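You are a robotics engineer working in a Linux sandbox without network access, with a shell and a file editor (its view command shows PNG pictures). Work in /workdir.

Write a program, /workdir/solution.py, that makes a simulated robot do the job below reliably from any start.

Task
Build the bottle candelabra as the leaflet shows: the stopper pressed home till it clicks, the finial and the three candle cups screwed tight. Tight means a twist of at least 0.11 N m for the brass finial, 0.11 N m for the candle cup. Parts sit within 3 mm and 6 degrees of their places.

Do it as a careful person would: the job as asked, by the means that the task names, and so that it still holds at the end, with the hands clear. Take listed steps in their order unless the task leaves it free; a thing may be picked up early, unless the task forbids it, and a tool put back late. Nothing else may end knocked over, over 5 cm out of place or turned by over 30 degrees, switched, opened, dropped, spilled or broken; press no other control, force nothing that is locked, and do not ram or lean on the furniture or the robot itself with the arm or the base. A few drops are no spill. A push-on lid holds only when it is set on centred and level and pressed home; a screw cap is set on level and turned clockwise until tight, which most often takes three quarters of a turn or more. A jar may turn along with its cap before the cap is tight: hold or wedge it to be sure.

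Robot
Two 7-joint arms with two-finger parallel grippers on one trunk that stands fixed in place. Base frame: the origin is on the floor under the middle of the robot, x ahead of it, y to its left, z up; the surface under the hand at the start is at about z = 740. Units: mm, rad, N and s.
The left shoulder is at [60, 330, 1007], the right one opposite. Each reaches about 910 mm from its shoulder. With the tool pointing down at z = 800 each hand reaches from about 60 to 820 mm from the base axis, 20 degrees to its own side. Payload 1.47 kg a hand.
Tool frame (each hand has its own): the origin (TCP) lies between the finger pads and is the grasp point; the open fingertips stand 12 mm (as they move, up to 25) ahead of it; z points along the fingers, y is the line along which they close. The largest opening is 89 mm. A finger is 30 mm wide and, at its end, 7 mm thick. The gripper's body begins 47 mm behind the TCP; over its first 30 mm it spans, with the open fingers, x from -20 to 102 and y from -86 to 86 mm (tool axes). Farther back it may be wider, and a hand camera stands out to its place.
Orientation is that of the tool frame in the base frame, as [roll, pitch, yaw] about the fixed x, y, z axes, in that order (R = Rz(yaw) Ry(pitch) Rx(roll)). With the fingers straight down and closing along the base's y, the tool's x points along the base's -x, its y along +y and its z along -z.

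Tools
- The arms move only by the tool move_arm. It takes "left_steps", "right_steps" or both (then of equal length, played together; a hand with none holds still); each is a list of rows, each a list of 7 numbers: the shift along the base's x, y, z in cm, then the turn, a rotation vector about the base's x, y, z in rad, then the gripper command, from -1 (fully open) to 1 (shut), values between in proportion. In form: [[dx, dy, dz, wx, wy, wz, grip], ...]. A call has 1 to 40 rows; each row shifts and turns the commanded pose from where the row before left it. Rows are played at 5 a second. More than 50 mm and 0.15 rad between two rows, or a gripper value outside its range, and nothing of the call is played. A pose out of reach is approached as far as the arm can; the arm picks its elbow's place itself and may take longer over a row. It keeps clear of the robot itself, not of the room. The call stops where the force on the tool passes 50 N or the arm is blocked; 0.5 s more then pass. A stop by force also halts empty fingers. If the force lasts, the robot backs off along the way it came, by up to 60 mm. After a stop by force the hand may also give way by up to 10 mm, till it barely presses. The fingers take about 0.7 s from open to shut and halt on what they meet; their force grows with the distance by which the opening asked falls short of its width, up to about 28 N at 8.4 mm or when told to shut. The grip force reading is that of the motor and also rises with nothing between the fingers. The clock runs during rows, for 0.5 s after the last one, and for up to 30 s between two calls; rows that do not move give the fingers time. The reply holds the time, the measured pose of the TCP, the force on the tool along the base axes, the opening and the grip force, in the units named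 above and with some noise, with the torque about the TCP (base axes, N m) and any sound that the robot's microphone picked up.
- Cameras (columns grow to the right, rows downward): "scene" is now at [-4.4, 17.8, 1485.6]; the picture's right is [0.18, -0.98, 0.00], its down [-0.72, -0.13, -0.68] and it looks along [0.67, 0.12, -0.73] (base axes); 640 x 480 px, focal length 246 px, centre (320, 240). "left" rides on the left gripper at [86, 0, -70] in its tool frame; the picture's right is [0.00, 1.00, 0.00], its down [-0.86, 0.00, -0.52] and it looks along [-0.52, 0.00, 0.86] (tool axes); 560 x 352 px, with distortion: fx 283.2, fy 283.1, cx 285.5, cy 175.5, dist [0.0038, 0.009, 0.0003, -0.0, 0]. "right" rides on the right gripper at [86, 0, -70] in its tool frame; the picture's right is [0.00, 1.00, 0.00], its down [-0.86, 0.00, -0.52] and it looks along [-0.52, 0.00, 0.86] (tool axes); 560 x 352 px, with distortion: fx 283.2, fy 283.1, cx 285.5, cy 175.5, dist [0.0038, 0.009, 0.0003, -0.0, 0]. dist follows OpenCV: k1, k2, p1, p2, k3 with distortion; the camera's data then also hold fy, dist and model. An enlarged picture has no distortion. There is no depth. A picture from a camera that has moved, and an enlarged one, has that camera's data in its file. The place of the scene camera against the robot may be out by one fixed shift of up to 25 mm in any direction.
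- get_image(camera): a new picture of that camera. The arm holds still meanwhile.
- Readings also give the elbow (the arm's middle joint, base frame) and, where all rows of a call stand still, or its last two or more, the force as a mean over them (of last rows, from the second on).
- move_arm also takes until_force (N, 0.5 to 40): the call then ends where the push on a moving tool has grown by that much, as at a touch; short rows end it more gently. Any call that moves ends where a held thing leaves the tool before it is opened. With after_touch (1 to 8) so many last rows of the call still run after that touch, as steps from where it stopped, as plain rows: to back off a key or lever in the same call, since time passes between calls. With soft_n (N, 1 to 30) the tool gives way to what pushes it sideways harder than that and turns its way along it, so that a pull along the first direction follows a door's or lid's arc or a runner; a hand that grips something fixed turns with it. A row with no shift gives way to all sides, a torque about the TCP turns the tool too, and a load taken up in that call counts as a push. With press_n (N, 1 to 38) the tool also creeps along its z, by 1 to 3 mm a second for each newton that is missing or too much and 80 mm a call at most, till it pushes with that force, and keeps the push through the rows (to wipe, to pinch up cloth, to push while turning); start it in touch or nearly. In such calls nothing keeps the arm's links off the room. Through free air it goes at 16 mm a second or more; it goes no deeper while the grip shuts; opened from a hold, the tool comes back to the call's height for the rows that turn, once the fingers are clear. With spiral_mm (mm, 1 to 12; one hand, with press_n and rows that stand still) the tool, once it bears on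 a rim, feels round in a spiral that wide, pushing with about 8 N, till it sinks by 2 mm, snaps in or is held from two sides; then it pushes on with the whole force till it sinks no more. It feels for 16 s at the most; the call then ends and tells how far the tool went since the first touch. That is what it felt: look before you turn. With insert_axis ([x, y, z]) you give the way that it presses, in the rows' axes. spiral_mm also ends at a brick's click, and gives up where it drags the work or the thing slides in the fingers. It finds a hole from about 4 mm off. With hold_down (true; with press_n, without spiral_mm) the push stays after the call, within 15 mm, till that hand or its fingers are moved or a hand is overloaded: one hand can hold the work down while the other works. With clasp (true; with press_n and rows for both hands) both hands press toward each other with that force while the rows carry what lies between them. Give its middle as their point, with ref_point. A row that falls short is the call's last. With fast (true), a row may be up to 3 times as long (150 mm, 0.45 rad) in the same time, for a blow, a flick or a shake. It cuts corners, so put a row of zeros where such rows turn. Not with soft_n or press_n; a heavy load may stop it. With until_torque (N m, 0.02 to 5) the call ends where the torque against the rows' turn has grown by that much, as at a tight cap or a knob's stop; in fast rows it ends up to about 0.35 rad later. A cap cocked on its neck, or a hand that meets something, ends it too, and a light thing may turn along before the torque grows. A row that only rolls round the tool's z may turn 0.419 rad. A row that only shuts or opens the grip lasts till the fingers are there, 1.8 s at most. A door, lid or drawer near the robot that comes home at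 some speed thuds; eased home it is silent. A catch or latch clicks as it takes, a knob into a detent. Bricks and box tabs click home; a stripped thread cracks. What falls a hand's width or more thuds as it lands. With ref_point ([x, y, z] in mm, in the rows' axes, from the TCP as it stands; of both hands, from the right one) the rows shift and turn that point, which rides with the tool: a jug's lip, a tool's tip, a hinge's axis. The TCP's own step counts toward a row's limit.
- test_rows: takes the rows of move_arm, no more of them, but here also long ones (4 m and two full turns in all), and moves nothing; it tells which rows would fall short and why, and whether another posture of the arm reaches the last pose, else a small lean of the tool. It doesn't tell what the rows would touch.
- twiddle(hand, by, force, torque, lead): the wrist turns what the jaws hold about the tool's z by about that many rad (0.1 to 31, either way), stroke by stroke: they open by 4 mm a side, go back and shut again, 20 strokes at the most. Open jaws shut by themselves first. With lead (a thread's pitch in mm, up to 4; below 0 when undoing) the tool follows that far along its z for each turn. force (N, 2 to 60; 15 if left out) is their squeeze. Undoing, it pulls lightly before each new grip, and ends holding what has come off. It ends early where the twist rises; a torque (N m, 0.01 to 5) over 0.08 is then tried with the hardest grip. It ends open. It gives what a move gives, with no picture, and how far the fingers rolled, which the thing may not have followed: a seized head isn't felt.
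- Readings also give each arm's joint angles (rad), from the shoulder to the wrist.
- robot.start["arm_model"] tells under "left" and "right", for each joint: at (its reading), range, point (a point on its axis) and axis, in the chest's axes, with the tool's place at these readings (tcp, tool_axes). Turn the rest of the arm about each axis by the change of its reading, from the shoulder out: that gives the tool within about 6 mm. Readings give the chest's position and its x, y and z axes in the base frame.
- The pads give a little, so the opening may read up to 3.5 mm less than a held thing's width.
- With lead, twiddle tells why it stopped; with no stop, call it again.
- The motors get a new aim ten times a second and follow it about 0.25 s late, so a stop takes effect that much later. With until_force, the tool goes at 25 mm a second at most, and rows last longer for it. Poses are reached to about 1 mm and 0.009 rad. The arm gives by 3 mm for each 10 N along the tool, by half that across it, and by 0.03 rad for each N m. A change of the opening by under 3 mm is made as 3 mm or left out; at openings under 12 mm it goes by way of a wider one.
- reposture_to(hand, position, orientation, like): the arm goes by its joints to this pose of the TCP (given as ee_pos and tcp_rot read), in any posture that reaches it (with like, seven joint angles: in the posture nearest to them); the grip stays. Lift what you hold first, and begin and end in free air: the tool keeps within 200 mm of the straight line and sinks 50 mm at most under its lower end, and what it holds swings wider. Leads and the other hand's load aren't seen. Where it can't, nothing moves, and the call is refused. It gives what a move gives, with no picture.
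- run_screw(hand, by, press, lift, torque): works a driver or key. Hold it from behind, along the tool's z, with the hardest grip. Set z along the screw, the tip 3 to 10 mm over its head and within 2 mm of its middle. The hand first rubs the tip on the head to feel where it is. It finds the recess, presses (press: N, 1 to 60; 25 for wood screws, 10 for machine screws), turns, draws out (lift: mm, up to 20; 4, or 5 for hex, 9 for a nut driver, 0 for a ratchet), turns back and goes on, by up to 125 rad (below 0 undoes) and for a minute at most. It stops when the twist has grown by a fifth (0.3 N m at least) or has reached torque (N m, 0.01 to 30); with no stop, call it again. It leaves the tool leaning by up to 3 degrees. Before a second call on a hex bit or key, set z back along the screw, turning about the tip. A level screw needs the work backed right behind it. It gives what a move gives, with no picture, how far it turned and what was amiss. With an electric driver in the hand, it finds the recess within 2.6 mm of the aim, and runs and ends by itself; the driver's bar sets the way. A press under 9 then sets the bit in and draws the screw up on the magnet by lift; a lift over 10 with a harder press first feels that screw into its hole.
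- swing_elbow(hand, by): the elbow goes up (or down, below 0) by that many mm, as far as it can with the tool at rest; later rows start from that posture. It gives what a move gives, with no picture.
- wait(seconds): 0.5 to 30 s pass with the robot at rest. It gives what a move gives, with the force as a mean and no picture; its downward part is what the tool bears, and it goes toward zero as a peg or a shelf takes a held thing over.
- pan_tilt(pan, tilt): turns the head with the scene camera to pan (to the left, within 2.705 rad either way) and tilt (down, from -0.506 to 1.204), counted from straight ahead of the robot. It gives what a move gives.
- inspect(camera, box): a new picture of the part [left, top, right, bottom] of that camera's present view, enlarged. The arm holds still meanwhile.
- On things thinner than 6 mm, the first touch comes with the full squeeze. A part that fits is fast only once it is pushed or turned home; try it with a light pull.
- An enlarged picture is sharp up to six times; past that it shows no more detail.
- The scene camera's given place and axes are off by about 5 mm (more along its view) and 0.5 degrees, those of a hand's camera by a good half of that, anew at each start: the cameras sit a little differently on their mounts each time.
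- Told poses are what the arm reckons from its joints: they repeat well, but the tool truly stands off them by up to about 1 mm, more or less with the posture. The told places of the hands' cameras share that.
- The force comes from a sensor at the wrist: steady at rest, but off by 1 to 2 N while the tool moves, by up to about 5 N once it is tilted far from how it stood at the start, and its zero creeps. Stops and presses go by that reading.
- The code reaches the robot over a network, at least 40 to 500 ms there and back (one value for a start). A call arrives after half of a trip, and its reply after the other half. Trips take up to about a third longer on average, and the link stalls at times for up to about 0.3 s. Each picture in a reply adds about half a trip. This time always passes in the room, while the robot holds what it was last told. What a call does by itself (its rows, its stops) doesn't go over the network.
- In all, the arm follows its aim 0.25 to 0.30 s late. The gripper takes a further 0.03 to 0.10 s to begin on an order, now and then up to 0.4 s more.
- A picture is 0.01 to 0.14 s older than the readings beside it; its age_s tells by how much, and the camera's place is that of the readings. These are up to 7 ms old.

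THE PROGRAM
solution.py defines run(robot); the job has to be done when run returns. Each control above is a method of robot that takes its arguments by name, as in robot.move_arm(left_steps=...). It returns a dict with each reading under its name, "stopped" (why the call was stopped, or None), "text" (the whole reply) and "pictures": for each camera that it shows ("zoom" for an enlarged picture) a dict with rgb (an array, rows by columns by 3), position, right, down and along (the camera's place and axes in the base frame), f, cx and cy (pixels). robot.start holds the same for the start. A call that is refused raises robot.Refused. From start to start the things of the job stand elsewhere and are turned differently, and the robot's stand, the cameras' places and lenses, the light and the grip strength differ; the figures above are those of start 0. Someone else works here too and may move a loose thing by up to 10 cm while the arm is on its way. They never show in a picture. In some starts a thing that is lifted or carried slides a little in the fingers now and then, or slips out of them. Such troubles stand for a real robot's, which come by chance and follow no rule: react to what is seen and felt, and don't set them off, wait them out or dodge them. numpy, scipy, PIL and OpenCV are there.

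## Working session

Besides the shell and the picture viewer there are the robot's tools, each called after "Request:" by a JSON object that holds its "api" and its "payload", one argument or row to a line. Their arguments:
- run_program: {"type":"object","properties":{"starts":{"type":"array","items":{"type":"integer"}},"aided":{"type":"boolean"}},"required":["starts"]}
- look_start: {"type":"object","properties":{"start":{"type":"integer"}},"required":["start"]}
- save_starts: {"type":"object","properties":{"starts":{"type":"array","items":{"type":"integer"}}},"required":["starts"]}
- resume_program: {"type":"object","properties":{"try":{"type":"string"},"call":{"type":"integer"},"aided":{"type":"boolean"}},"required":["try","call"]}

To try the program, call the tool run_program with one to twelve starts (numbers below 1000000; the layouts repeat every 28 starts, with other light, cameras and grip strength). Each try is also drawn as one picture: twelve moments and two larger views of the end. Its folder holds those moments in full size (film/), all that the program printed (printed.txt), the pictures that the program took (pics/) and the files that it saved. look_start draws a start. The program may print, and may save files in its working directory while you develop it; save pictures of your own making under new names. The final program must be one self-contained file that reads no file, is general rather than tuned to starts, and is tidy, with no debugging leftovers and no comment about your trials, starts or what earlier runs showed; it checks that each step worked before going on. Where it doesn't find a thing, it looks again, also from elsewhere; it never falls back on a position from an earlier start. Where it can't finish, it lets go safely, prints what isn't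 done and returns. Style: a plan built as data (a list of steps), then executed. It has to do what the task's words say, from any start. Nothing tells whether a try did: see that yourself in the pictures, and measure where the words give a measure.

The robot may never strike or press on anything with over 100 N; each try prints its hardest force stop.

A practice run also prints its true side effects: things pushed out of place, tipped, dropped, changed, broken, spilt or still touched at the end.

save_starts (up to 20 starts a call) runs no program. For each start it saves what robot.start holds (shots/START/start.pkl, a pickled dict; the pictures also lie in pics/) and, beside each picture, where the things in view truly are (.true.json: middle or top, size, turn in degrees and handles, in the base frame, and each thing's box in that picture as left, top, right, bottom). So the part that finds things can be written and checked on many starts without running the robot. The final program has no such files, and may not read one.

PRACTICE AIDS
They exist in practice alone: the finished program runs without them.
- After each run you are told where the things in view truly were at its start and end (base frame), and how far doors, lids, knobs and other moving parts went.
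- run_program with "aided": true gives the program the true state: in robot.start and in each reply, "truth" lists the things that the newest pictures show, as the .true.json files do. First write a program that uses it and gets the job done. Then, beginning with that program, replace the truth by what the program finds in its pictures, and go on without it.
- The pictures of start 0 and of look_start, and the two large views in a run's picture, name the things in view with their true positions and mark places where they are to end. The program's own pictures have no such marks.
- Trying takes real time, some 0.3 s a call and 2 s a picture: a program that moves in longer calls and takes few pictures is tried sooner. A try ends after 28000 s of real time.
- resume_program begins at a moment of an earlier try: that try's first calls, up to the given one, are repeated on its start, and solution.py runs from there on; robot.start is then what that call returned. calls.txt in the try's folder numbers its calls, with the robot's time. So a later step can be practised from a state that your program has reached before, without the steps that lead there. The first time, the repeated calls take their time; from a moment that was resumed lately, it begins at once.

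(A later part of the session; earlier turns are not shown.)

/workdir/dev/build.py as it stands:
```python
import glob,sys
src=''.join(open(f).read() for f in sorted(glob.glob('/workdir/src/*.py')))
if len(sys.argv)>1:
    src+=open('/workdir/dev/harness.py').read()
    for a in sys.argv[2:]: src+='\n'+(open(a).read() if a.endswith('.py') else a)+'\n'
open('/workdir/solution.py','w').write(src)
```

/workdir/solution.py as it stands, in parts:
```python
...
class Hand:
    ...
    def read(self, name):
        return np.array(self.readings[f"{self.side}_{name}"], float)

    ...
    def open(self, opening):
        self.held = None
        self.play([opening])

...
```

```bash
cd /workdir && cat src/50_bench.py
```

```text
# ---------------------------------------------------------------- the bench: what is where, and moving about in it

RESTS = {"left": Pose(np.array([680.0, 470.0, 960.0]), 13, 25), "right": Pose(np.array([680.0, -400.0, 960.0]), -6, 25)}
LOOKOUTS = [
    {"left": Pose(np.array([485.0, 230.0, 1030.0]), 0, 42), "right": Pose(np.array([485.0, -130.0, 1030.0]), 0, 42)},
    {"left": Pose(np.array([620.0, 360.0, 1030.0]), -25, 50), "right": Pose(np.array([620.0, -240.0, 1030.0]), 25, 50)},
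    {"left": Pose(np.array([380.0, 260.0, 1000.0]), 0, 42), "right": Pose(np.array([380.0, -160.0, 1000.0]), 0, 42)},
]
LOOKOUT_BOXES = [0, 0, 340, 214], [220, 0, 560, 214]
SEEN, CONFIRMED, SURE = 0.56, 0.7, 0.8
NEAR_LOOKS = 4
LOOSE_SLACK, FALLEN_SLACK, HELD_SLACK = (5, 1, 1, 5), (5, 6, 8, 10), (2, 2, 3, 3)
FITTED_SLACK, SEATED_SLACK = (3, 0.7, 1.5, 3), (3, 2, 0.4, 3)
CLEARANCE, TRAVEL_CLEARANCE, LEAST_TRAVEL_HEIGHT = 10.0, 18.0, BOARD_TOP + 45
BELLY, WAY_TO_BELLY = 55.0, (35, 125)
SWINGS = 0, 30, -30


def bends(heights):
    """Where a string, drawn taut over this row of heights, begins, bends and ends."""
    places = [0]
    while len(ahead := heights[places[-1] + 1:]):
        slopes = (ahead - heights[places[-1]]) / np.arange(1, len(ahead) + 1)
        places.append(places[-1] + 1 + np.flatnonzero(slopes > slopes.max() - 0.05)[-1])
    return places


def resting_poses(shape, fallen):
    """The ways in which the shape may stand ready on the board, or lie on it after a fall."""
    kind, poses = KINDS[shape], []
    for lean in (0, *kind.leans) if fallen else (0,):
        yaws = range(0, 120, 6) if shape is BRACKET else range(0, 360, 15) if lean % 180 else [0]
        for yaw in yaws:
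            body = Body(shape, np.zeros(3), turn(UP, yaw) @ turn([0, 1, 0], lean))
            poses.append(body.resting_on(BOARD_TOP + (0 if fallen else kind.raised)))
    return poses


def grounded(part):
    """The part set on the table or on the board, unless it clearly rests on something higher."""
    if part.lowest > BOARD_TOP + 4:
        return part
    return part.resting_on(min(TABLE_TOP, BOARD_TOP, key=lambda top: abs(top - part.lowest)))


def propped(part, eye):
    """Poses in which the part, propped on something, would look much the same from eye."""
    sight = (eye - part.p) / (eye - part.p)[2]
    tipped = (part.turned(turn(axis, 15), part.p) for axis in heading(np.arange(0, 360, 45)))
    return [body.shifted((BOARD_TOP - body.lowest) * sight) for body in tipped]


def covers(body, point):
    discs = body.discs()
    return (np.linalg.norm(discs[:, :2] - point[:2], axis=1) - discs[:, 2]).min() < 7


def holder(part):
    """What may hide the lower end of a part that stands ready."""
    sunk = KINDS[part.shape].sunk
    return [Block(part.p, np.eye(3), (-20, -20, -5), (20, 20, sunk))] if sunk and part.stands else []


class Obstacles:
    """What a hand has to keep clear of."""

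    def __init__(self, hand, bodies):
        self.hand = hand
        self.discs = np.concatenate([np.zeros((0, 5)), *(body.discs() for body in bodies)])
        self.aloft = np.repeat([body.lowest > BOARD_TOP + 9 for body in bodies], [len(body.shape.hoops) for body in bodies])

    def rise(self, pose, opening, clearance, may_duck=False):
        """How far the hand has to rise from that pose to be so far clear; at most 0 if it is.

        What is off the board always gets the full clearance. With may_duck, what the hand is well under doesn't count.
        """
        own = self.hand.discs(pose, opening)
        margins = np.where(self.aloft, max(clearance, CLEARANCE), clearance)
        mine, theirs = np.nonzero(cdist(own[:, :2], self.discs[:, :2]) < own[:, 2:3] + (self.discs[:, 2] + margins))
        rises = self.discs[theirs, 4] + margins[theirs] - own[mine, 3]
        if may_duck:
            rises = rises[self.discs[theirs, 3] - own[mine, 4] < CLEARANCE]
        return rises.max(initial=-np.inf)


class Bench:
    """The two hands and what they know: the loose parts, and the candelabra as far as it is built."""

    def __init__(self, robot):
        readings = dict(robot.start)
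        self.hands = {side: Hand(robot, readings, side) for side in SHOULDERS}
        self.loose, self.homes, self.begun, self.built = [], [], set(), []
        self.anchors, self.steadier, self.stale, self.setbacks = {}, None, True, 0

    @property
    def swing(self):
        """After a setback the hand comes from a little to the side."""
        return SWINGS[self.setbacks % len(SWINGS)]

    def other(self, hand):
        return next(other for other in self.hands.values() if other is not hand)

    def body(self, name):
        """Where that part of the candelabra is, or is to be."""
        if name in self.anchors:
            return self.anchors[name]
        place = PLACES[name]
        base = self.body(place.on)
        return Body(place.shape, np.array([*place.aside, place.seat])).out_of(base.p, base.R)

    def anchor(self, name, seen):
        """Reckons the parts on top of this one from where it was seen."""
        height = self.body(name).p[2] if name in PLACES else BOARD_TOP
        yaw = wrap(seen.yaw, 120) if seen.shape is BRACKET else 0
        self.anchors[name] = Body(seen.shape, level(seen.middle) + height * UP, turn(UP, yaw))

    def bodies(self, but=None):
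        """All that is known to be on the bench, except what stands where but does."""
        known = [self.body(name) for name in self.built] + self.loose
        return [body for body in known if not (but and body.shape is but.shape and distance(body, but) < 15)]

    def obstacles(self, hand, but=None):
        """Like bodies, with the parts' holders. An empty hand also shuns each place that a part may have got to."""
        holders = [Body(HOLDERS[home.shape], level(home.p) + BOARD_TOP * UP) for home in self.homes
                   if home.shape in HOLDERS and not (but and but.stands and distance(home, but) < 12)]
        unsure = [self.body(name) for name in self.begun if name not in self.built and not hand.held]
        return Obstacles(hand, self.bodies(but) + holders + unsure)

    def wanted(self, shape):
        """How many parts of that shape are neither built in nor found."""
        unbuilt = sum(place.shape is shape for name, place in PLACES.items() if name not in self.built)
        return unbuilt - sum(body.shape is shape for body in self.loose)

    # -- seeing

    def locate(self, hand, guess, slack, reach=4.0, variants=()):
        """The body as the hand's camera sees it within about reach of the guess or a variant; None if it isn't."""
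        others = [body for body in self.bodies(but=guess) if distance(body, guess) < 170]
        if guess.shape is STUD:
            others = [body for body in others if body.shape is not BRACKET]
        if hand.held and hand.held.shape is not guess.shape:
            others.append(hand.load)
        if slack is LOOSE_SLACK:
            others += holder(guess)
        view = hand.look_at(guess, reach + 2)
        guesses = sorted((guess, *variants), key=lambda body: -fit(view, body, slack, others, reach).match)
        body = max((best_fit(view, body, slack, others, reach) for body in guesses[:2]), key=lambda body: body.match)
        return body if body.match >= SEEN else None

    def look_over(self, hand, guess, slack, reach, variants, swing):
        """Like locate, from a place over the guess."""
        self.park(self.other(hand))
        azimuth = hand.bearing(guess.p) + swing
        height = guess.discs()[:, 4].max() + 50 + guess.shape.radius
        pose = Pose(level(guess.middle) + height * UP - 62 * heading(azimuth), azimuth, 42)
        pose = pose.no_lower_than(pose.p[2] + self.obstacles(hand).rise(pose, WIDE_OPEN, TRAVEL_CLEARANCE))
        if not hand.reaches(pose):
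            return None
        self.approach(hand, pose, WIDE_OPEN)
        return self.locate(hand, guess, slack, reach, variants)

    def sightings(self, views, shape, fallen=False):
        """What looks like that shape in the views."""
        found, poses = [], resting_poses(shape, fallen)
        slack = FALLEN_SLACK if fallen else LOOSE_SLACK
        for view in views:
            centre = view.ground_point(BOARD_TOP)
            for guess in search(view, poses, KINDS[shape].colour, centre, 330, self.wanted(shape) + 2):
                found.append(best_fit(view, guess, slack, holder(guess), start=max(3.0, shape.radius / 15)))
        return [body for body in found if body.match >= SEEN]

    def look_round(self, lookouts):
        for hand in self.hands.values():
            self.park(hand)
        views = []
        for side, hand in self.hands.items():
            hand.open(WIDE_OPEN)
            hand.reposture(lookouts[side])
            views += [hand.view(box) for box in LOOKOUT_BOXES]
            hand.reposture(RESTS[side])
        return views

    def survey(self):
        """Finds the foot and the loose parts; while any is missing, from further lookouts too."""
        self.loose = []
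        for lookouts in LOOKOUTS:
            views = self.look_round(lookouts)
            if "bottle" not in self.built:
                feet = apart(self.sightings(views, FOOT), 0)
                if not feet:
                    continue
                self.anchor("foot", feet[0])
                self.built = ["foot"]
            for view in views:
                view.screens += [self.body(name) for name in self.built]
            for fallen in (False, True):
                self.admit([body for shape in KINDS if self.wanted(shape) for body in self.sightings(views, shape, fallen)])
            if not any(map(self.wanted, KINDS)):
                break
        if not self.built:
            raise Mishap("the foot is not to be seen")
        self.homes, self.stale = self.homes or list(self.loose), False

    def admit(self, sightings):
        """Counts the best sightings as loose parts. One that is unclear or has strayed is first seen from near."""
        refuted = []
        for body in sorted(sightings, key=lambda body: (not self.trusts(body), -body.match)):
            taken = self.loose + [other for other in refuted if other.shape is body.shape]
            if not self.wanted(body.shape) or any(covers(other, body.middle) for other in taken):
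                continue
            if self.trusts(body):
                self.loose.append(body)
            elif len(refuted) < NEAR_LOOKS:
                hand = min(self.hands.values(), key=lambda hand: abs(hand.bearing(body.p)))
                seen = self.look_over(hand, body, FALLEN_SLACK, 8, [body.flipped()], self.swing)
                if seen and seen.match < SURE:
                    seen = self.locate(hand, seen, FALLEN_SLACK, 1.5, propped(seen, hand.eye))
                if seen and seen.match >= CONFIRMED - 0.02 * self.setbacks:
                    self.loose.append(grounded(seen))
                else:
                    refuted.append(body)

    def trusts(self, body):
        at_home = not self.homes or any(home.shape is body.shape and distance(home, body) < 12 for home in self.homes)
        return at_home and body.stands and body.match >= SURE

    # -- moving

    def corners(self, hand, stops, opening, but):
        """The corners of the lowest way over these stops that is clear of all that is known."""
        path, turns = stops[:1], []
        for stop in stops[1:]:
            path += line(path[-1], stop, 12)
            turns.append(len(path) - 1)
        obstacles = self.obstacles(hand, but)
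        needs = [pose.p[2] + max(obstacles.rise(pose, opening, TRAVEL_CLEARANCE),
                                 LEAST_TRAVEL_HEIGHT - hand.discs(pose, opening)[:, 3].min()) for pose in path]
        heights = np.maximum(maximum_filter1d(needs, 3), [pose.p[2] for pose in path])
        peaks = bends(heights)
        return [path[k].no_lower_than(np.interp(k, peaks, heights[peaks])) for k in sorted({*peaks, *turns})]

    def travel(self, hand, goal, opening=None, but=None):
        """Goes up, over all in the way and down to goal; by a detour if the direct way would strain the arm.

        The opening is taken once the hand is up.
        """
        self.back_out(hand)
        ways = []
        for stops in hand.routes(goal):
            corners = self.corners(hand, stops, opening or hand.width, but)
            rise = line(hand.aim, corners[0], 25)
            rest = [pose for a, b in zip(corners, corners[1:]) for pose in line(a, b) + [b]] + line(corners[-1], goal, 25)
            ways.append((hand.strain(rise + rest), rise, rest))
            if ways[-1][0] <= 1:
                break
        _, rise, rest = min(ways, key=lambda way: way[0])
        jaws = [] if opening in (None, hand.opening) else [opening]
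        hand.play(rise + rise[-1:] + jaws + rest + rest[-1:])

    def approach(self, hand, goal, opening=None, but=None):
        """Like travel, but ends with the elbow on top. If that doesn't come up, the arm sets out anew from its rest."""
        self.travel(hand, goal, opening, but)
        hand.raise_elbow()
        if hand.roll > MOST_ROLL:
            self.park(hand)
            self.travel(hand, goal, opening, but)
            hand.raise_elbow()

    def steady(self, hand):
        """Holds the bottle, coming in between two of the bracket's arms."""
        if self.steadier is hand:
            return
        azimuth = self.body("bracket").yaw
        self.travel(hand, Pose(self.body("bottle").at(BELLY), azimuth, 75).backed(*WAY_TO_BELLY), WIDE_OPEN)
        bottle = self.locate(hand, self.body("bottle"), FITTED_SLACK)
        if not bottle:
            raise Mishap("the bottle is not to be seen in the foot")
        self.steadier, hand.way_out = hand, WAY_TO_BELLY
        hold = Pose(bottle.at(BELLY) - 3 * heading(azimuth), azimuth, 75)
        hand.move(hold, 20)
        hand.settle(hold)
        hand.play([SHUT])
        if abs(hand.width - 2 * BOTTLE.radius) > 5:
            raise Mishap("the hand does not hold the bottle")

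    def back_out(self, hand):
        """Leaves a tight spot the way the hand came in. If it steadies the bottle, it lets go first."""
        if self.steadier is hand:
            hand.open(WIDE_OPEN)
            self.steadier = None
        way_out, hand.way_out = hand.way_out, None
        if way_out:
            hand.move(hand.aim.backed(*way_out), 20)

    def park(self, hand):
        """Takes the hand out of the other one's way."""
        if np.linalg.norm(hand.aim.p - RESTS[hand.side].p) > 10:
            self.travel(hand, RESTS[hand.side])
            hand.raise_elbow()
            hand.reposture(RESTS[hand.side])
```

```bash
cd /workdir && cat src/55_handling.py
```

```text
# ---------------------------------------------------------------- picking up and putting down

STANDOFF, STANDBACKS = 50.0, (0, 40, 80, 140)
PICK_ROOMS = 24.0, 12.0
LEAST_TILT, MOST_TILT = -33.0, 68.0
TILTS = 0, 42, 55, MOST_TILT, -17, LEAST_TILT
SKEWS = 0, 25, 90, 50
BRUSHING = -4.0                 # a clearance at which the fingers may nudge what is next to a part


def in_holder(part):
    return part.stands and part.shape in HOLDERS


def facing(part):
    """The azimuth that a grip on the part has to follow."""
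    if part.lies:
        return float(np.degrees(np.arctan2(part.axis[1], part.axis[0])))
    return part.yaw if part.shape is BRACKET else 0.0


def girth(part, azimuth):
    """How wide the part is between jaws that face azimuth."""
    if not part.lies:
        return KINDS[part.shape].width
    along, across, _ = np.abs(heading(azimuth - facing(part)))
    thickness = 2 * part.shape.radius
    return min(thickness * along + part.shape.height * across, (thickness + FINGER_WIDTH * across) / max(along, 0.01))


def grasp(part, azimuth, tilt):
    """The pose at which the shut fingers hold the part. Tilted fingers reach down to it with one corner."""
    kind, pose = KINDS[part.shape], Pose(part.p, azimuth, tilt)
    if part.lies:
        tip = part.middle - 14 * UP
    else:
        tip = part.at(kind.grip if part.stands else part.shape.height - kind.grip) - kind.before * heading(azimuth)
    pose = replace(pose, p=tip).no_lower_than(min(part.lowest, BOARD_TOP) + 1.2)
    corners = np.array([[x, 0, finger_reach(kind.width)] for x in (-FINGER_WIDTH / 2, FINGER_WIDTH / 2)]) @ pose.R.T
    pose = pose.shifted(-corners.mean(0) - np.sign(tilt) * (corners[0] - corners[1]) / 2)
    if part.lies and abs(wrap(azimuth - facing(part), 180)) < 10:
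        along = level(part.axis)
        pose = pose.shifted(-along * ((pose.p + corners - part.at(kind.waist)) @ part.axis).min() / (along @ along))
    return pose


def best_rest(held):
    """The least lean at which a part so held can be put down, and the hand's tilt for that."""
    kind, upright = KINDS[held.shape], upright_tilt(held)
    if abs(held.axis[1]) > 0.7:
        return 90, 42.0
    nearest = float(np.clip(upright, LEAST_TILT, MOST_TILT))
    if abs(upright - nearest) <= kind.rights_from:
        return 0, nearest
    for lean, side in product(kind.leans, (-1, 1)):
        if LEAST_TILT - 5 <= (tilt := wrap(upright + side * lean)) <= MOST_TILT + 5:
            return lean, float(np.clip(tilt, LEAST_TILT, MOST_TILT))
    return 180, nearest


def let_go(part):
    """How a part comes to rest that is let go on the board: it may tip upright over its lower rim."""
    if not part.stands and part.lean > KINDS[part.shape].rights_from:
        return part
    return part.upright(BOARD_TOP).shifted(-unit(level(part.axis)) * part.shape.radius * (1 - part.axis[2]))


@dataclass(eq=False)
class Grip:
    """A way to pick a part up: the fingers open wider than it by room, and come down to it from so far back."""
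    hand: Hand
    part: Body
    pose: Pose
    room: float
    back: float = 0.0

    @property
    def opening(self):
        return girth(self.part, self.pose.azimuth) + self.room

    @property
    def standoff(self):
        return self.pose.backed(STANDOFF, self.back)

    @property
    def lean(self):
        """The least lean at which it can put the part down."""
        return best_rest(self.part.within(self.pose.p, self.pose.R))[0]

    def is_like(self, hand, pose):
        return (hand is self.hand and pose.tilt == self.pose.tilt and abs(wrap(pose.azimuth - self.pose.azimuth)) < 25
                and np.linalg.norm(pose.p - self.pose.p) < 12)

    def fits(self, obstacles, clearance):
        """Whether there is room for the open hand at the part."""
        return (self.opening <= WIDE_OPEN and self.hand.reaches(self.pose)
                and obstacles.rise(self.pose, self.opening, clearance, may_duck=True) <= 0)

    def has_way_in(self, obstacles, clearance):
        """Whether the hand can come down to the stand-off, and go on from there to the part."""
        rises = (obstacles.rise(pose, self.opening, clearance, may_duck=True) for pose in line(self.standoff, self.pose, 12))
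        return (self.hand.reaches(self.standoff) and obstacles.rise(self.standoff, self.opening, CLEARANCE) <= 0
                and max(rises) <= 0)


class Handling(Bench):
    """Gets loose parts into a hand, wherever and however they have come to rest."""

    def __init__(self, robot):
        super().__init__(robot)
        self.failed_grips = []

    def free_grip(self, hand, part, tilt, azimuths=None, least_clearance=2):
        """The handiest grip at that tilt that is in reach, clear of the other things and not yet tried in vain; or None."""
        liked = hand.bearing(part.p) + min(KINDS[part.shape].swing, 0)
        if azimuths is None:
            azimuths = part.yaw + np.arange(-300, 301, 120) if part.shape is BRACKET else liked + np.arange(-120, 121, 10)
        poses = [grasp(part, azimuth, tilt) for azimuth in sorted(azimuths, key=lambda a: abs(a - liked))]
        poses = [pose for pose in poses if not any(grip.is_like(hand, pose) for grip in self.failed_grips)]
        obstacles = self.obstacles(hand, None if part.shape is BOTTLE and part.lies else part)
        for room, clearance in (PICK_ROOMS[0], 8), (PICK_ROOMS[0], 3), (PICK_ROOMS[1], least_clearance):
            grips = [grip for pose in poses if (grip := Grip(hand, part, pose, room)).fits(obstacles, clearance)]
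            for back, grip in product(STANDBACKS[:1] if in_holder(part) else STANDBACKS, grips):
                grip.back = back
                if grip.has_way_in(obstacles, clearance):
                    return grip
        return None

    def usual_grip(self, part):
        """The grip with which the part can be fitted, or None."""
        kind = KINDS[part.shape]
        return self.free_grip(self.hands[kind.side], part, kind.tilt) if part.stands else None

    def other_grips(self, part, least_clearance=2, skew=0):
        """Grips of either hand on the part; first those that can turn it farthest upright.

        On a part that lies, the jaws face along it, or askew by so much.
        """
        hands = sorted(self.hands.values(), key=lambda hand: abs(hand.bearing(part.p)))
        sides = [facing(part) + k + np.add.outer([-360, 0, 360], [*{-skew, skew}]).ravel() for k in (0, 180)]
        grips = [self.free_grip(hand, part, tilt, azimuths, least_clearance)
                 for tilt, hand, azimuths in product(TILTS, hands, sides if part.lies else [None])]
        return sorted(filter(None, grips), key=lambda grip: grip.lean)

    def resorts(self, part):
        """Lists of grips that help to get at the part, the cleanest first: on itself, on its neighbours, brushing."""
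        gaps = {body: distance(body, part) - body.shape.radius - part.shape.radius for body in self.loose if body is not part}
        neighbours = [body for body in sorted(gaps, key=gaps.get) if gaps[body] < 90]
        closest = [body for body in neighbours if gaps[body] < 35 and not in_holder(body)]
        for clearance, movable in (2, closest), (BRUSHING, neighbours):
            yield from (self.other_grips(part, clearance, skew) for skew in (SKEWS if part.lies else SKEWS[:1]))
            yield from map(self.other_grips, movable)

    def leads_on(self, part):
        """Whether a part that rests like this can be picked up to be fitted, or to be turned farther upright."""
        if part.stands:
            return self.usual_grip(part) is not None
        return any(grip.lean < part.lean - 20 for grip in self.other_grips(part))

    def pick_up(self, grip):
        hand, part, name = grip.hand, grip.part, KINDS[grip.part.shape].name
        self.failed_grips.append(grip)
        self.park(self.other(hand))
        self.approach(hand, grip.standoff, grip.opening)
        seen = self.locate(hand, part, LOOSE_SLACK, reach=8)
        if not seen:
            raise Mishap(f"the {name} is not where it was seen")
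        pose = grasp(seen, grip.pose.azimuth + wrap(facing(seen) - facing(part)), grip.pose.tilt)
        hand.settle(pose.backed(STANDOFF, grip.back))
        hand.way_out = STANDOFF, grip.back
        if hand.descend(pose, 5, 6) > 3 + max(BOARD_TOP - seen.lowest, 0):    # a finger may rest on the board's edge
            raise Mishap(f"something is in the way to the {name}")
        between = self.locate(hand, seen, LOOSE_SLACK, reach=2.5)
        if not between or distance(between, seen) > 4:
            raise Mishap(f"the {name} is no longer between the fingers")
        hand.play([SHUT])
        if not girth(part, facing(part)) - 4 <= hand.width <= girth(seen, pose.azimuth) + 4:
            raise Mishap(f"the fingers missed the {name}")
        if part.lies:
            period = 180 if hand.width < 2 * part.shape.radius + 3 else 90
            between = between.turned(turn(UP, wrap(pose.azimuth - facing(between), period)), between.middle)
        hand.held = between.within(*hand.frame)
        self.loose.remove(part)
        self.failed_grips.clear()

    def free_rests(self, hand):
        """Poses, the handiest first, at which the held part rests on a free spot among the parts' homes.

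        It stands there if it can, and else lies with its top toward the robot.
        """
        kind, (lean, tilt) = KINDS[hand.held.shape], best_rest(hand.held)
        homes = [level(home.p) for home in self.homes if KINDS[home.shape].side == kind.side]
        spots = np.unique([15 * np.round(level(a.p + b.p) / 30) for a, b in product(self.homes, repeat=2)], axis=0)
        options = []
        for spot, swing in product(spots, range(-180, 181, 20)):
            pose = Pose(spot, hand.bearing(spot) + swing, tilt)
            load = hand.held.out_of(pose.p, pose.R)
            awkward = 500 * load.axis @ heading(hand.bearing(spot)) if lean else abs(swing)
            options.append((awkward + np.linalg.norm(spot - np.mean(homes, 0)), pose.shifted(level(spot - load.middle))))
        obstacles = self.obstacles(hand)
        for _, pose in sorted(options, key=lambda option: option[0]):
            lowest = min(hand.held.out_of(pose.p, pose.R).lowest, hand.discs(pose, hand.width)[:, 3].min() - 1)
            pose = pose.shifted((BOARD_TOP - lowest) * UP)
            if hand.reaches(pose) and hand.reaches(pose.shifted(STANDOFF * UP)):
                if obstacles.rise(pose, hand.width + PICK_ROOMS[1], 15) <= 0:
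                    yield pose

    def put_down(self, hand):
        self.park(self.other(hand))
        poses = list(islice(self.free_rests(hand), 40))
        if not poses:
            raise Mishap(f"there is no room for the {KINDS[hand.held.shape].name}")
        pose = next((pose for pose in poses if self.leads_on(let_go(hand.held.out_of(pose.p, pose.R)))), poses[0])
        self.approach(hand, pose.shifted(25 * UP))
        hand.descend(pose.shifted(-1 * UP), 2, 3.5)
        self.loose.append(let_go(hand.load))
        hand.open(min(hand.width + PICK_ROOMS[1], WIDE_OPEN))

    def fetch(self, part):
        """Brings a part that is fallen or hard to get at to a free spot, and turns it as far upright as it can."""
        grips = next(filter(None, self.resorts(part)), None)
        if not grips:
            self.failed_grips.clear()
            raise Mishap(f"the {KINDS[part.shape].name} cannot be got at")
        grip = grips[0]
        self.pick_up(grip)
        self.back_out(grip.hand)
        load = self.locate(grip.hand, grip.hand.load, HELD_SLACK)
        if load:
            grip.hand.held = load.within(*grip.hand.frame)
        self.put_down(grip.hand)

    def choose(self, shape):
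        """The part of that shape that is easiest to get."""
        if self.stale:
            self.survey()
        parts = [body for body in self.loose if body.shape is shape]
        if not parts:
            raise Mishap(f"no {KINDS[shape].name} is to be seen")
        return min(parts, key=lambda body: (not self.usual_grip(body), distance(body, self.body("foot"))))

    def take(self, shape):
        """Gets a part of that shape into the hand that fits it; gives that hand."""
        for _ in range(5):
            part = self.choose(shape)
            grip = self.usual_grip(part)
            if grip:
                self.pick_up(grip)
                return grip.hand
            self.fetch(part)
        raise Mishap(f"the {KINDS[shape].name} does not stand up")

    def clear(self, hand):
        """Leaves the hand empty and at rest."""
        if hand.held:
            self.put_down(hand)
        elif hand.opening == SHUT and hand is not self.steadier:
            hand.open(min(hand.width + PICK_ROOMS[0], WIDE_OPEN))
        self.park(hand)

    def clear_hands(self):
        for hand in sorted(self.hands.values(), key=lambda hand: hand is self.steadier):
            self.clear(hand)

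    def give_up(self):
        """Clears each hand as far as that can be done."""
        for hand in 3 * list(self.hands.values()):
            try:
                self.clear(hand)
            except Mishap as mishap:
                print(f"Going clear: {mishap}.")
```

```bash
cd /workdir && cat src/60_job.py src/70_plan.py; cat dev/hook_drop.py; cat dev/harness.py
```

```text
# ---------------------------------------------------------------- the job

ASIDE, HOVER = 32.0, 12.0
STROKE_ROOM = 12.0
NUDGES = (0, 0), (0, 0), (1.2, 0), (-1.2, 0), (0, 1.2), (0, -1.2), (2.4, 0), (-2.4, 0)
MOST_PRESS = 38.0
TWIST_SNUG, TWIST_TIGHT, TWIST_GUARD = 0.08, 0.15, 0.2
LAST_STROKE = 24.0


class Job(Handling):
    """The steps of the plan. Each checks its own result and raises Mishap if that is wrong."""

    def get_ready(self):
        for side, hand in self.hands.items():
            hand.calibrate()
            hand.reposture(RESTS[side])

    def line_up(self, hand, name, attempt):
        """Sees the held part and its base from beside the base, then sets the one just over the other.

        Gives the pose at which the part would rest on its base; None if either wasn't seen.
        """
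        place = PLACES[name]
        base = self.body(place.on)

        def holding_at(point):
            azimuth = hand.bearing(base.p) + KINDS[place.shape].swing
            if place.shape is BRACKET:
                azimuth -= wrap(hand.load.yaw + azimuth - hand.aim.azimuth, 120)
            return hand.pose_with_load_at(point, azimuth)

        away = heading(holding_at(base.p).azimuth + 180 + SWINGS[attempt % len(SWINGS)])
        self.approach(hand, holding_at(base.at(base.shape.height + HOVER) + ASIDE * away))
        if place.thread:
            self.steady(self.other(hand))
        load = self.locate(hand, hand.load, HELD_SLACK, reach=4 + attempt)
        base = load and self.locate(hand, base, FITTED_SLACK, reach=5 + attempt)
        if not base:
            return None
        hand.held = load.within(*hand.frame)
        if place.on in self.anchors:
            self.anchor(place.on, base)
        mouth = base.at(base.shape.height) + turn(UP, hand.aim.azimuth) @ [*NUDGES[attempt], 0]
        hand.move(holding_at(mouth + HOVER * UP), 20)
        hand.settle(holding_at(mouth + 3.5 * UP))
        return holding_at(mouth - (base.shape.height - place.seat - place.play) * UP)

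    def thread_catches(self, hand, free_push):
        """Bears lightly on the stud, gives the first stroke, and tries the hold with a light pull."""
        for _ in range(6):
            if hand.push - free_push > 1.2:
                break
            hand.lift(-1)
        about = hand.load.p
        hand.play(helix(hand.aim, self.sweep(hand, hand.aim, about)[0], about, PITCH))
        for _ in range(4):
            hand.lift(3, 1.5)
            if free_push - hand.push > 1.8:
                hand.ease()
                return True
        return False

    def note_fitted(self, name, seen):
        """Counts the part as built if it was seen on its place; tells whether it was."""
        if not seen:
            return False
        off, play = seen.middle - self.body(name).middle, PLACES[name].play
        if seen.lean > 6 or np.linalg.norm(level(off)) > 6 or abs(off[2] - play / 2) > 5 + play / 2:
            return False
        if name not in self.built:
            self.built.append(name)
        if seen.shape is BRACKET:
            self.anchor(name, seen)
        return True

    def sits(self, name, side):
        """Looks with that side's hand whether the part is on its place; if it doesn't seem so, once more from aside."""
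        part = self.body(name)
        variants = [part.shifted(PLACES[name].play * UP)]
        if part.shape is BRACKET:
            variants = [part.turned(turn(UP, yaw), part.p) for yaw in range(5, 120, 5)]
        looks = (self.look_over(self.hands[side], part, SEATED_SLACK, 5, variants, swing) for swing in np.roll(SWINGS, -self.setbacks)[:2])
        return any(self.note_fitted(name, seen) for seen in looks)

    def recover(self):
        """Clears the hands after a setback. The loose parts and the bracket's turn then have to be seen anew."""
        self.stale = True
        self.clear_hands()
        if "bracket" in self.built:
            self.sits("bracket", "right")

    def set_on(self, name):
        """Sets a part on its base; one with a thread is turned till that has caught."""
        place = PLACES[name]
        kind = KINDS[place.shape]
        if name in self.begun and self.sits(name, kind.side):
            return
        self.built = [other for other in self.built if other != name]
        hand = self.take(place.shape)
        self.begun.add(name)
        for attempt in range(len(NUDGES)):
            pose = self.line_up(hand, name, attempt)
            free_push = hand.push
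            if pose and hand.descend(pose, 1.5, 3.5) < 4.5 and (not place.thread or self.thread_catches(hand, free_push)):
                break
        else:
            raise Mishap(f"the {kind.name} does not go onto its place")
        part = hand.load
        hand.open(kind.width + (STROKE_ROOM if place.thread else PICK_ROOMS[0]))
        if not self.note_fitted(name, self.locate(hand, part.upright(part.p[2]), SEATED_SLACK, variants=[part])):
            raise Mishap(f"the {kind.name} does not sit on its place")

    def press_home(self, name):
        """Presses on the stopper's flange, with a fingertip on each side of its stud, till it clicks."""
        if self.setbacks:
            self.set_on(name)
        hand, straddle = self.hands[KINDS[STOPPER].side], 13.0
        stopper = self.body(name).shifted(PLACES[name].play * UP)
        azimuth = hand.bearing(stopper.p) + KINDS[STOPPER].swing + self.swing
        self.approach(hand, Pose(stopper.at(FLANGE_TOP + 8 + finger_reach(straddle)), azimuth, 0), 50, but=stopper)
        stopper = self.locate(hand, stopper, FITTED_SLACK)
        if not stopper:
            raise Mishap("the stopper is not to be seen in the bottle")
        touch = Pose(stopper.at(FLANGE_TOP + finger_reach(straddle)), azimuth, 0)
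        hand.play([straddle])
        hand.settle(touch.shifted(5 * UP))
        free_push, clicked = hand.push, False
        for _ in range(16):
            hand.lift(-3, 1.5)
            clicked = "snap" in hand.heard or "click" in hand.heard
            if clicked or hand.push - free_push > MOST_PRESS:
                break
        hand.move(touch.shifted(8 * UP), 6)
        if not clicked:
            raise Mishap("the stopper did not click")

    def sweep(self, hand, pose, about):
        """The least and the most azimuth between which a hand so posed can swing round about."""
        middle = hand.bearing(about)
        span = 55 if pose.tilt > 10 else 180
        reached = [a for a in middle + np.arange(-span, span + 1, 5) if hand.reaches(pose.swung_to(a, about))]
        if len(reached) < 4:
            raise Mishap("the thread is out of reach")
        return reached[0], reached[-1]

    def stroke(self, hand, grip, azimuth, about, kind, **guard):
        """Takes hold at grip, turns on to azimuth and lets go.

        Gives the twist that the part bore in the end, and whether the guard ended the stroke.
        """
        hand.play([*helix(grip.swung_to(hand.aim.azimuth, about), grip.azimuth, about), SHUT])
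        if abs(hand.width - kind.width) > 4:
            raise Mishap(f"the fingers missed the {kind.name}")
        stopped = hand.play(helix(hand.aim, azimuth, about, PITCH), **guard)
        borne = hand.twist(about)
        hand.open(kind.width + STROKE_ROOM)
        return borne - hand.twist(about), stopped

    def screw_tight(self, name):
        """Turns the part stroke by stroke while the other hand holds the bottle; a short stroke proves it tight."""
        if self.setbacks:
            self.set_on(name)
        place = PLACES[name]
        kind = KINDS[place.shape]
        hand, opening = self.hands[kind.side], kind.width + STROKE_ROOM
        part = self.body(name).shifted(place.play * UP)
        if np.linalg.norm(hand.aim.p - part.p) > 60:
            self.approach(hand, grasp(part, hand.bearing(part.p) + kind.swing, kind.tilt), opening + 10)
        self.steady(self.other(hand))
        part = self.locate(hand, part, HELD_SLACK, variants=[self.body(name)])
        if not part:
            raise Mishap(f"the {kind.name} is not to be seen on its stud")
        grip, about = grasp(part, hand.aim.azimuth, kind.tilt), part.at(kind.grip)
        hand.settle(grip)
        hand.open(opening)
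        last, first = self.sweep(hand, grip, about)
        middle = hand.bearing(about) + min(kind.swing, 0)
        turned, snug = 0.0, False
        while turned < 360 * (place.play / PITCH + 2):
            start, end, guard = (middle + LAST_STROKE, middle, {}) if snug else (first, last, {"until_torque": TWIST_GUARD})
            sunk = grip.swung_to(start, about).shifted(-PITCH * turned / 360 * UP)
            twist, stopped = self.stroke(hand, sunk, end, about, kind, **guard)
            if snug and twist >= TWIST_TIGHT:
                return
            turned += start - hand.aim.azimuth
            snug = stopped or twist >= TWIST_SNUG
        raise Mishap(f"the {kind.name} does not get tight")

    def square_bracket(self, side):
        """Turns the bottle till one arm of the bracket points away from the robot; that side's hand watches."""
        holder = self.other(self.hands[side])
        for _ in range(4):
            if not self.sits("bracket", side):
                raise Mishap("the bracket is not to be seen on the bottle")
            bracket = self.body("bracket")
            if abs(bracket.yaw) < 1.5:
                return
            self.steady(holder)
            holder.play(helix(holder.aim, holder.aim.azimuth - bracket.yaw, self.body("bottle").p))
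            self.anchor("bracket", bracket.turned(turn(UP, -bracket.yaw), bracket.p))
        raise Mishap("the bracket does not turn with the bottle")

    def check(self):
        """A last look at each candle; one that is missing is set in again. Then both hands go clear."""
        for n in ARMS:
            self.set_on(f"candle {n}")
        self.clear_hands()


# ---------------------------------------------------------------- the plan

PLAN = [
    ("calibrate the hand cameras and raise the elbows", Job.get_ready),
    ("find the foot and the parts", Job.survey),
    ("set the bottle into the foot", Job.set_on, "bottle"),
    ("set the stopper into the bottle", Job.set_on, "stopper"),
    ("press the stopper home", Job.press_home, "stopper"),
    ("set the bracket on the stopper", Job.set_on, "bracket"),
    ("start the finial on its thread", Job.set_on, "finial"),
    ("screw the finial tight", Job.screw_tight, "finial"),
    ("square the bracket for the pans", Job.square_bracket, "left"),
    *[(f"set pan {n} on its stud", Job.set_on, f"pan {n}") for n in ARMS],
    *[step for n in ARMS for step in ((f"start cup {n} on its thread", Job.set_on, f"cup {n}"),
                                      (f"screw cup {n} tight", Job.screw_tight, f"cup {n}"))],
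    ("square the bracket for the candles", Job.square_bracket, "right"),
    *[(f"stand candle {n} in its cup", Job.set_on, f"candle {n}") for n in ARMS],
    ("check the candelabra and go clear", Job.check),
]
TRIES = 8


def carry_out(job, words, action, *arguments):
    """Tries one step of the plan till it is done; tells whether it is."""
    for job.setbacks in range(TRIES):
        try:
            if job.setbacks:
                job.recover()
            action(job, *arguments)
            return True
        except Mishap as mishap:
            print(f"Trying to {words}: {mishap}.")
    return False


def run(robot):
    job = Job(robot)
    for number, step in enumerate(PLAN):
        if not carry_out(job, *step):
            job.give_up()
            print("Not done:", "; ".join(words for words, *_ in PLAN[number:]) + ".")
            return
    print("The candelabra is built.")
_DROP = dict(left=0, rng=None)
_play0 = Hand.play
def _play(s, items, **guard):
    names = [f.name for f in _tb.extract_stack()]
    if _DROP['left'] and s.held and 'line_up' in names and 'travel' in names and ('back_out' not in names or _DROP['rng'].random() < .15):
        _DROP['left'] -= 1
        k = int(_DROP['rng'].random() * (len(items) - 1))
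        _log(f'   DROP in row {k} of {len(items)} at {_f(items[k].p)}')
        rows = []
        for i, it in enumerate(items[:k + 3]):
            if i == k: s.opening = min(s.width + 8, 89)
            rows.append(s.row_for(it))
        s.call(s.robot.move_arm, **{f"{s.side}_steps": rows})
        return _play0(s, [SHUT, SHUT], **guard)
    return _play0(s, items, **guard)
Hand.play = _play
def _hook(job, k):
    if _DROP['rng'] is None:
        _DROP['rng'] = np.random.default_rng(int(abs(job.hands['left'].robot.start['pictures']['scene']['position'][0]) * 1000) + DEV.get('salt', 0))
    _DROP['left'] = DEV['drops'].get(k, 0)
DEV['hook'] = _hook
_carry1 = carry_out
def carry_out(job, words, *rest):
    if [s[0] for s in PLAN].index(words) in DEV.get('skip', ()): return True
    return _carry1(job, words, *rest)
_carry2 = carry_out
def carry_out(job, words, *rest):
    k = [s[0] for s in PLAN].index(words)
    if k == 18 and 13 in DEV.get('skip', ()):
        for n in ARMS: PLACES[f'cup {n}'].seat += 4.2
    if k >= 19 and k < 22 and PLACES[rest[1]].on not in job.built: return True
    ok = _carry2(job, words, *rest)
    if not ok and k >= 9:
        _log('   STEP FAILED'); print('step failed', k); job.give_up(); job.stale = True
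        return True
    return ok


# ================================================================ DEV HARNESS
import pickle as _pk, os as _os, time as _time, traceback as _tb, json as _json
np.set_printoptions(precision=1, suppress=True, linewidth=250)
_real_run = run
_D = dict(n=0, looks=0, truth=[], t=0.0, job=None)
_NAMES = {v: k for k, v in dict(FOOT=FOOT, BOTTLE=BOTTLE, STOPPER=STOPPER, BRACKET=BRACKET, FINIAL=FINIAL, PAN=PAN, CUP=CUP, CANDLE=CANDLE, STUD=STUD).items()}
_TN = dict(FOOT='foot', BOTTLE='banded bottle', STOPPER='stopper', BRACKET='bracket', FINIAL='finial', PAN='drip pan', CUP='cup', CANDLE='red candle', STUD='bracket')
DEV = dict(stop_after=None, resume=None, save=True)
def _log(*a):
    with open('log.txt', 'a') as f: print(*a, file=f)
def _f(v, d=1): return '[' + ' '.join(f'{x:.{d}f}' for x in v) + ']'
def _dump(b): return b and (_NAMES.get(b.shape), b.p, b.R, b.match)
def _undump(t): return t and Body(globals()[t[0]], *t[1:])
def _true(body):
    nm = _NAMES.get(body.shape); c = [x for x in _D['truth'] if _TN[nm] in x['name']]
    if not c: return ''
    x = min(c, key=lambda x: np.linalg.norm(np.array(x['centre']) - body.middle)); p = np.array(x['centre'], float)
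    if nm in ('BRACKET', 'STUD'):
        p = p - 18 * heading(x['yaw'] + 90)
        if nm == 'STUD': p = min((p + ARM * heading(x['yaw'] + 90 + 120 * k) for k in range(3)), key=lambda q: np.linalg.norm(q - body.middle))
    return f" | true {_f(p[:2], 0)} z{_f(x['foot_top_z'], 0)} yaw {x.get('yaw')} tilt {x.get('tilt')}"
class _Proxy:
    def __init__(s, r): s.r = r; s.start = r.start; s.Refused = r.Refused
    def __getattr__(s, name):
        def call(**k):
            try: r = getattr(s.r, name)(**k)
            except s.r.Refused as e: _log('REFUSED', name, e, str(k)[:600]); raise
            _D['n'] += 1; _D['t'] = r.get('time', _D['t']); _D['last'] = r
            if r.get('truth'): _D['truth'] = r['truth']
            if name in ('reposture_to', 'swing_elbow'):
                h = k['hand']; _log(f"#{_D['n']} [{_D['t']:.0f}] {name} {h} p={_f(r[h+'_ee_pos'])} E={_f(r[h+'_elbow'],0)} q={_f(r[h+'_joint angles'],2)}", r['stopped'], *[l[:120] for l in r['text'].split('\n') if not l.startswith(('left', 'right', 'chest', 'head', 'time', 'stopped'))])
            if name == 'move_arm':
                h = 'left' if 'left_steps' in k else 'right'; hand = _D['job'].hands[h]; rows = k[h + '_steps']
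                p = np.array(r[h + '_ee_pos']); R = Rotation.from_euler('xyz', r[h + '_tcp_rot']).as_matrix()
                extra = [l[:120] for l in r['text'].split('\n') if not l.startswith(('left', 'right', 'chest', 'head', 'time', 'stopped'))]
                who = [f.name for f in _tb.extract_stack()[:-1] if f.name not in ('play', 'move', 'call', 'lift', 'open', 'wrapped')][-1]
                _log(f"#{_D['n']} [{_D['t']:.0f}] {who} {h[0]}{len(rows)} p={_f(p)} e={_f(p - hand.aim.p)} az={np.degrees(np.arctan2(R[0,1],-R[1,1])):.1f}/{hand.aim.azimuth:.0f} t={np.degrees(np.arctan2(R[2,0],-R[2,2])):.1f}",
                     f"F={_f(r[h+'_ft_force'])} T={_f(r[h+'_torque'],2)} w={r[h+'_width']}", (r['stopped'] or '')[11:90], *extra, _true(hand.held.out_of(p, R)) if hand.held else '', f"|| E={_f(r[h+'_elbow'],0)} q={_f(r[h+'_joint angles'],2)}")
            return r
        return call
_locate0 = Bench.locate
def _locate(s, hand, guess, slack, reach=4.0, variants=()):
    global SEEN
    least = SEEN; SEEN = -1; b = _locate0(s, hand, guess, slack, reach, variants); SEEN = least; _D['looks'] += 1; k = _D['looks']
    who = _tb.extract_stack()[-2].name; tool = b.within(*hand.frame)
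    _log(f"   L{k} {who} {_NAMES[b.shape]} m={b.match:.2f}{' FAIL' * (b.match < least)} p={_f(b.p)} d={_f(b.p - guess.p)} lean={b.lean:.1f} yaw={b.yaw:.1f} tool={_f(tool.p)}{_true(b)}")
    if DEV['save']:
        pic = hand.readings['pictures']['zoom']; _os.makedirs('L', exist_ok=True)
        cv2.imwrite(f'L/{k}.png', np.asarray(pic['rgb'])[..., ::-1])
        _pk.dump(dict(f=pic['f'], cx=pic['cx'], cy=pic['cy'], frame=hand.frame, width=hand.width, camera=hand.camera, side=hand.side, who=who, guess=_dump(guess), fit=_dump(b), slack=slack, reach=reach,
                      others=[_dump(o) for o in s.bodies(but=guess) if not (guess.shape is STUD and o.shape is BRACKET)] + ([_dump(hand.load)] if hand.held and hand.held.shape is not guess.shape else []), truth=_D['truth']), open(f'L/{k}.pkl', 'wb'))
    return b if b.match >= least else None
Bench.locate = _locate
_view0 = Hand.view
def _view(s, box, with_fingers=True):
    v = _view0(s, box, with_fingers)
    if any(box is b for b in LOOKOUT_BOXES):
        k = _D['S'] = _D.get('S', 0) + 1; pic = s.readings['pictures']['zoom']; _os.makedirs('L', exist_ok=True)
        if s.robot.start.get('truth') and box is LOOKOUT_BOXES[-1] and k <= 4: s.robot.get_image(camera=s.side)
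        cv2.imwrite(f'L/S{k}.png', np.asarray(pic['rgb'])[..., ::-1])
        _pk.dump(dict(f=pic['f'], cx=pic['cx'], cy=pic['cy'], frame=s.frame, width=s.width, camera=s.camera, side=s.side, truth=_D['truth'], built=[_dump(_D['job'].body(n)) for n in _D['job'].built], names=list(_D['job'].built)), open(f'L/S{k}.pkl', 'wb'))
    return v
Hand.view = _view
_survey0 = Bench.survey
def _survey(s):
    t = _time.process_time(); _survey0(s)
    _log(f"   SURVEY (S{_D.get('S')}) cpu {_time.process_time() - t:.0f}")
    for b in s.loose: _log(f"      {_NAMES[b.shape]} m={b.match:.2f} p={_f(b.p)} lean={b.lean:.0f} yaw={b.yaw:.0f}{_true(b)}")
Bench.survey = _survey
PLAN[1] = (PLAN[1][0], _survey)
_mi = Mishap.__init__
def _mishap(s, *a): _log('   MISHAP', *a); _mi(s, *a)
Mishap.__init__ = _mishap
def _state(job):
    return dict(loose=[_dump(b) for b in job.loose], built=list(job.built), anchors={k: _dump(b) for k, b in job.anchors.items()}, steadier=job.steadier and job.steadier.side, homes=[_dump(b) for b in job.homes], stale=job.stale, begun=set(job.begun),
                hands={k: dict(camera=h.camera, opening=h.opening, held=_dump(h.held), aim=(h.aim.p, h.aim.azimuth, h.aim.tilt), sent=h.sent) for k, h in job.hands.items()}, n=_D['n'])
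def _restore(job, st):
    job.loose = [_undump(t) for t in st['loose']]; job.built = st['built']; job.anchors = {k: _undump(t) for k, t in st['anchors'].items()}; job.steadier = job.hands.get(st['steadier']); job.homes = [_undump(t) for t in st['homes']]; job.stale = st["stale"]; job.begun = st.get("begun", set(st["built"]) - {"foot"}); _D['n'] = st['n']
    for k, h in job.hands.items():
        x = st['hands'][k]; h.camera, h.opening, h.held, h.aim, h.sent = x['camera'], x['opening'], _undump(x['held']), Pose(*x['aim']), x['sent']
_carry0 = carry_out
def carry_out(job, words, *rest):
    _D['job'] = job; k = [s[0] for s in PLAN].index(words)
    if DEV['resume']:
        path, first = DEV['resume']
        if k < first: return True
        if k == first: _restore(job, _pk.load(open(f'{path}/L/state{k}.pkl', 'rb')))
    _os.makedirs('L', exist_ok=True); _pk.dump(_state(job), open(f'L/state{k}.pkl', 'wb'))
    _log(f"== {k} {words} (call {_D['n']}, t {_D['t']:.0f})")
    if DEV.get('hook'): DEV['hook'](job, k)
    ok = _carry0(job, words, *rest)
    if k == DEV['stop_after']: raise SystemExit
    return ok
def run(robot):
    open('log.txt', 'w').close()
    try: _real_run(_Proxy(robot))
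    except SystemExit: pass
    except Exception: _log(_tb.format_exc()); print(_tb.format_exc()[-600:])
```

```bash
cd /workdir && cp -r src /tmp/src_034pre && python3 dev/build.py dev dev/hook_drop.py "DEV['drops']={2:1,3:2,5:2,6:1}" "DEV['stop_after']=6" "TRIES=6" && python3 -c "import ast;ast.parse(open('solution.py').read())"
```

```text
(no output)
```

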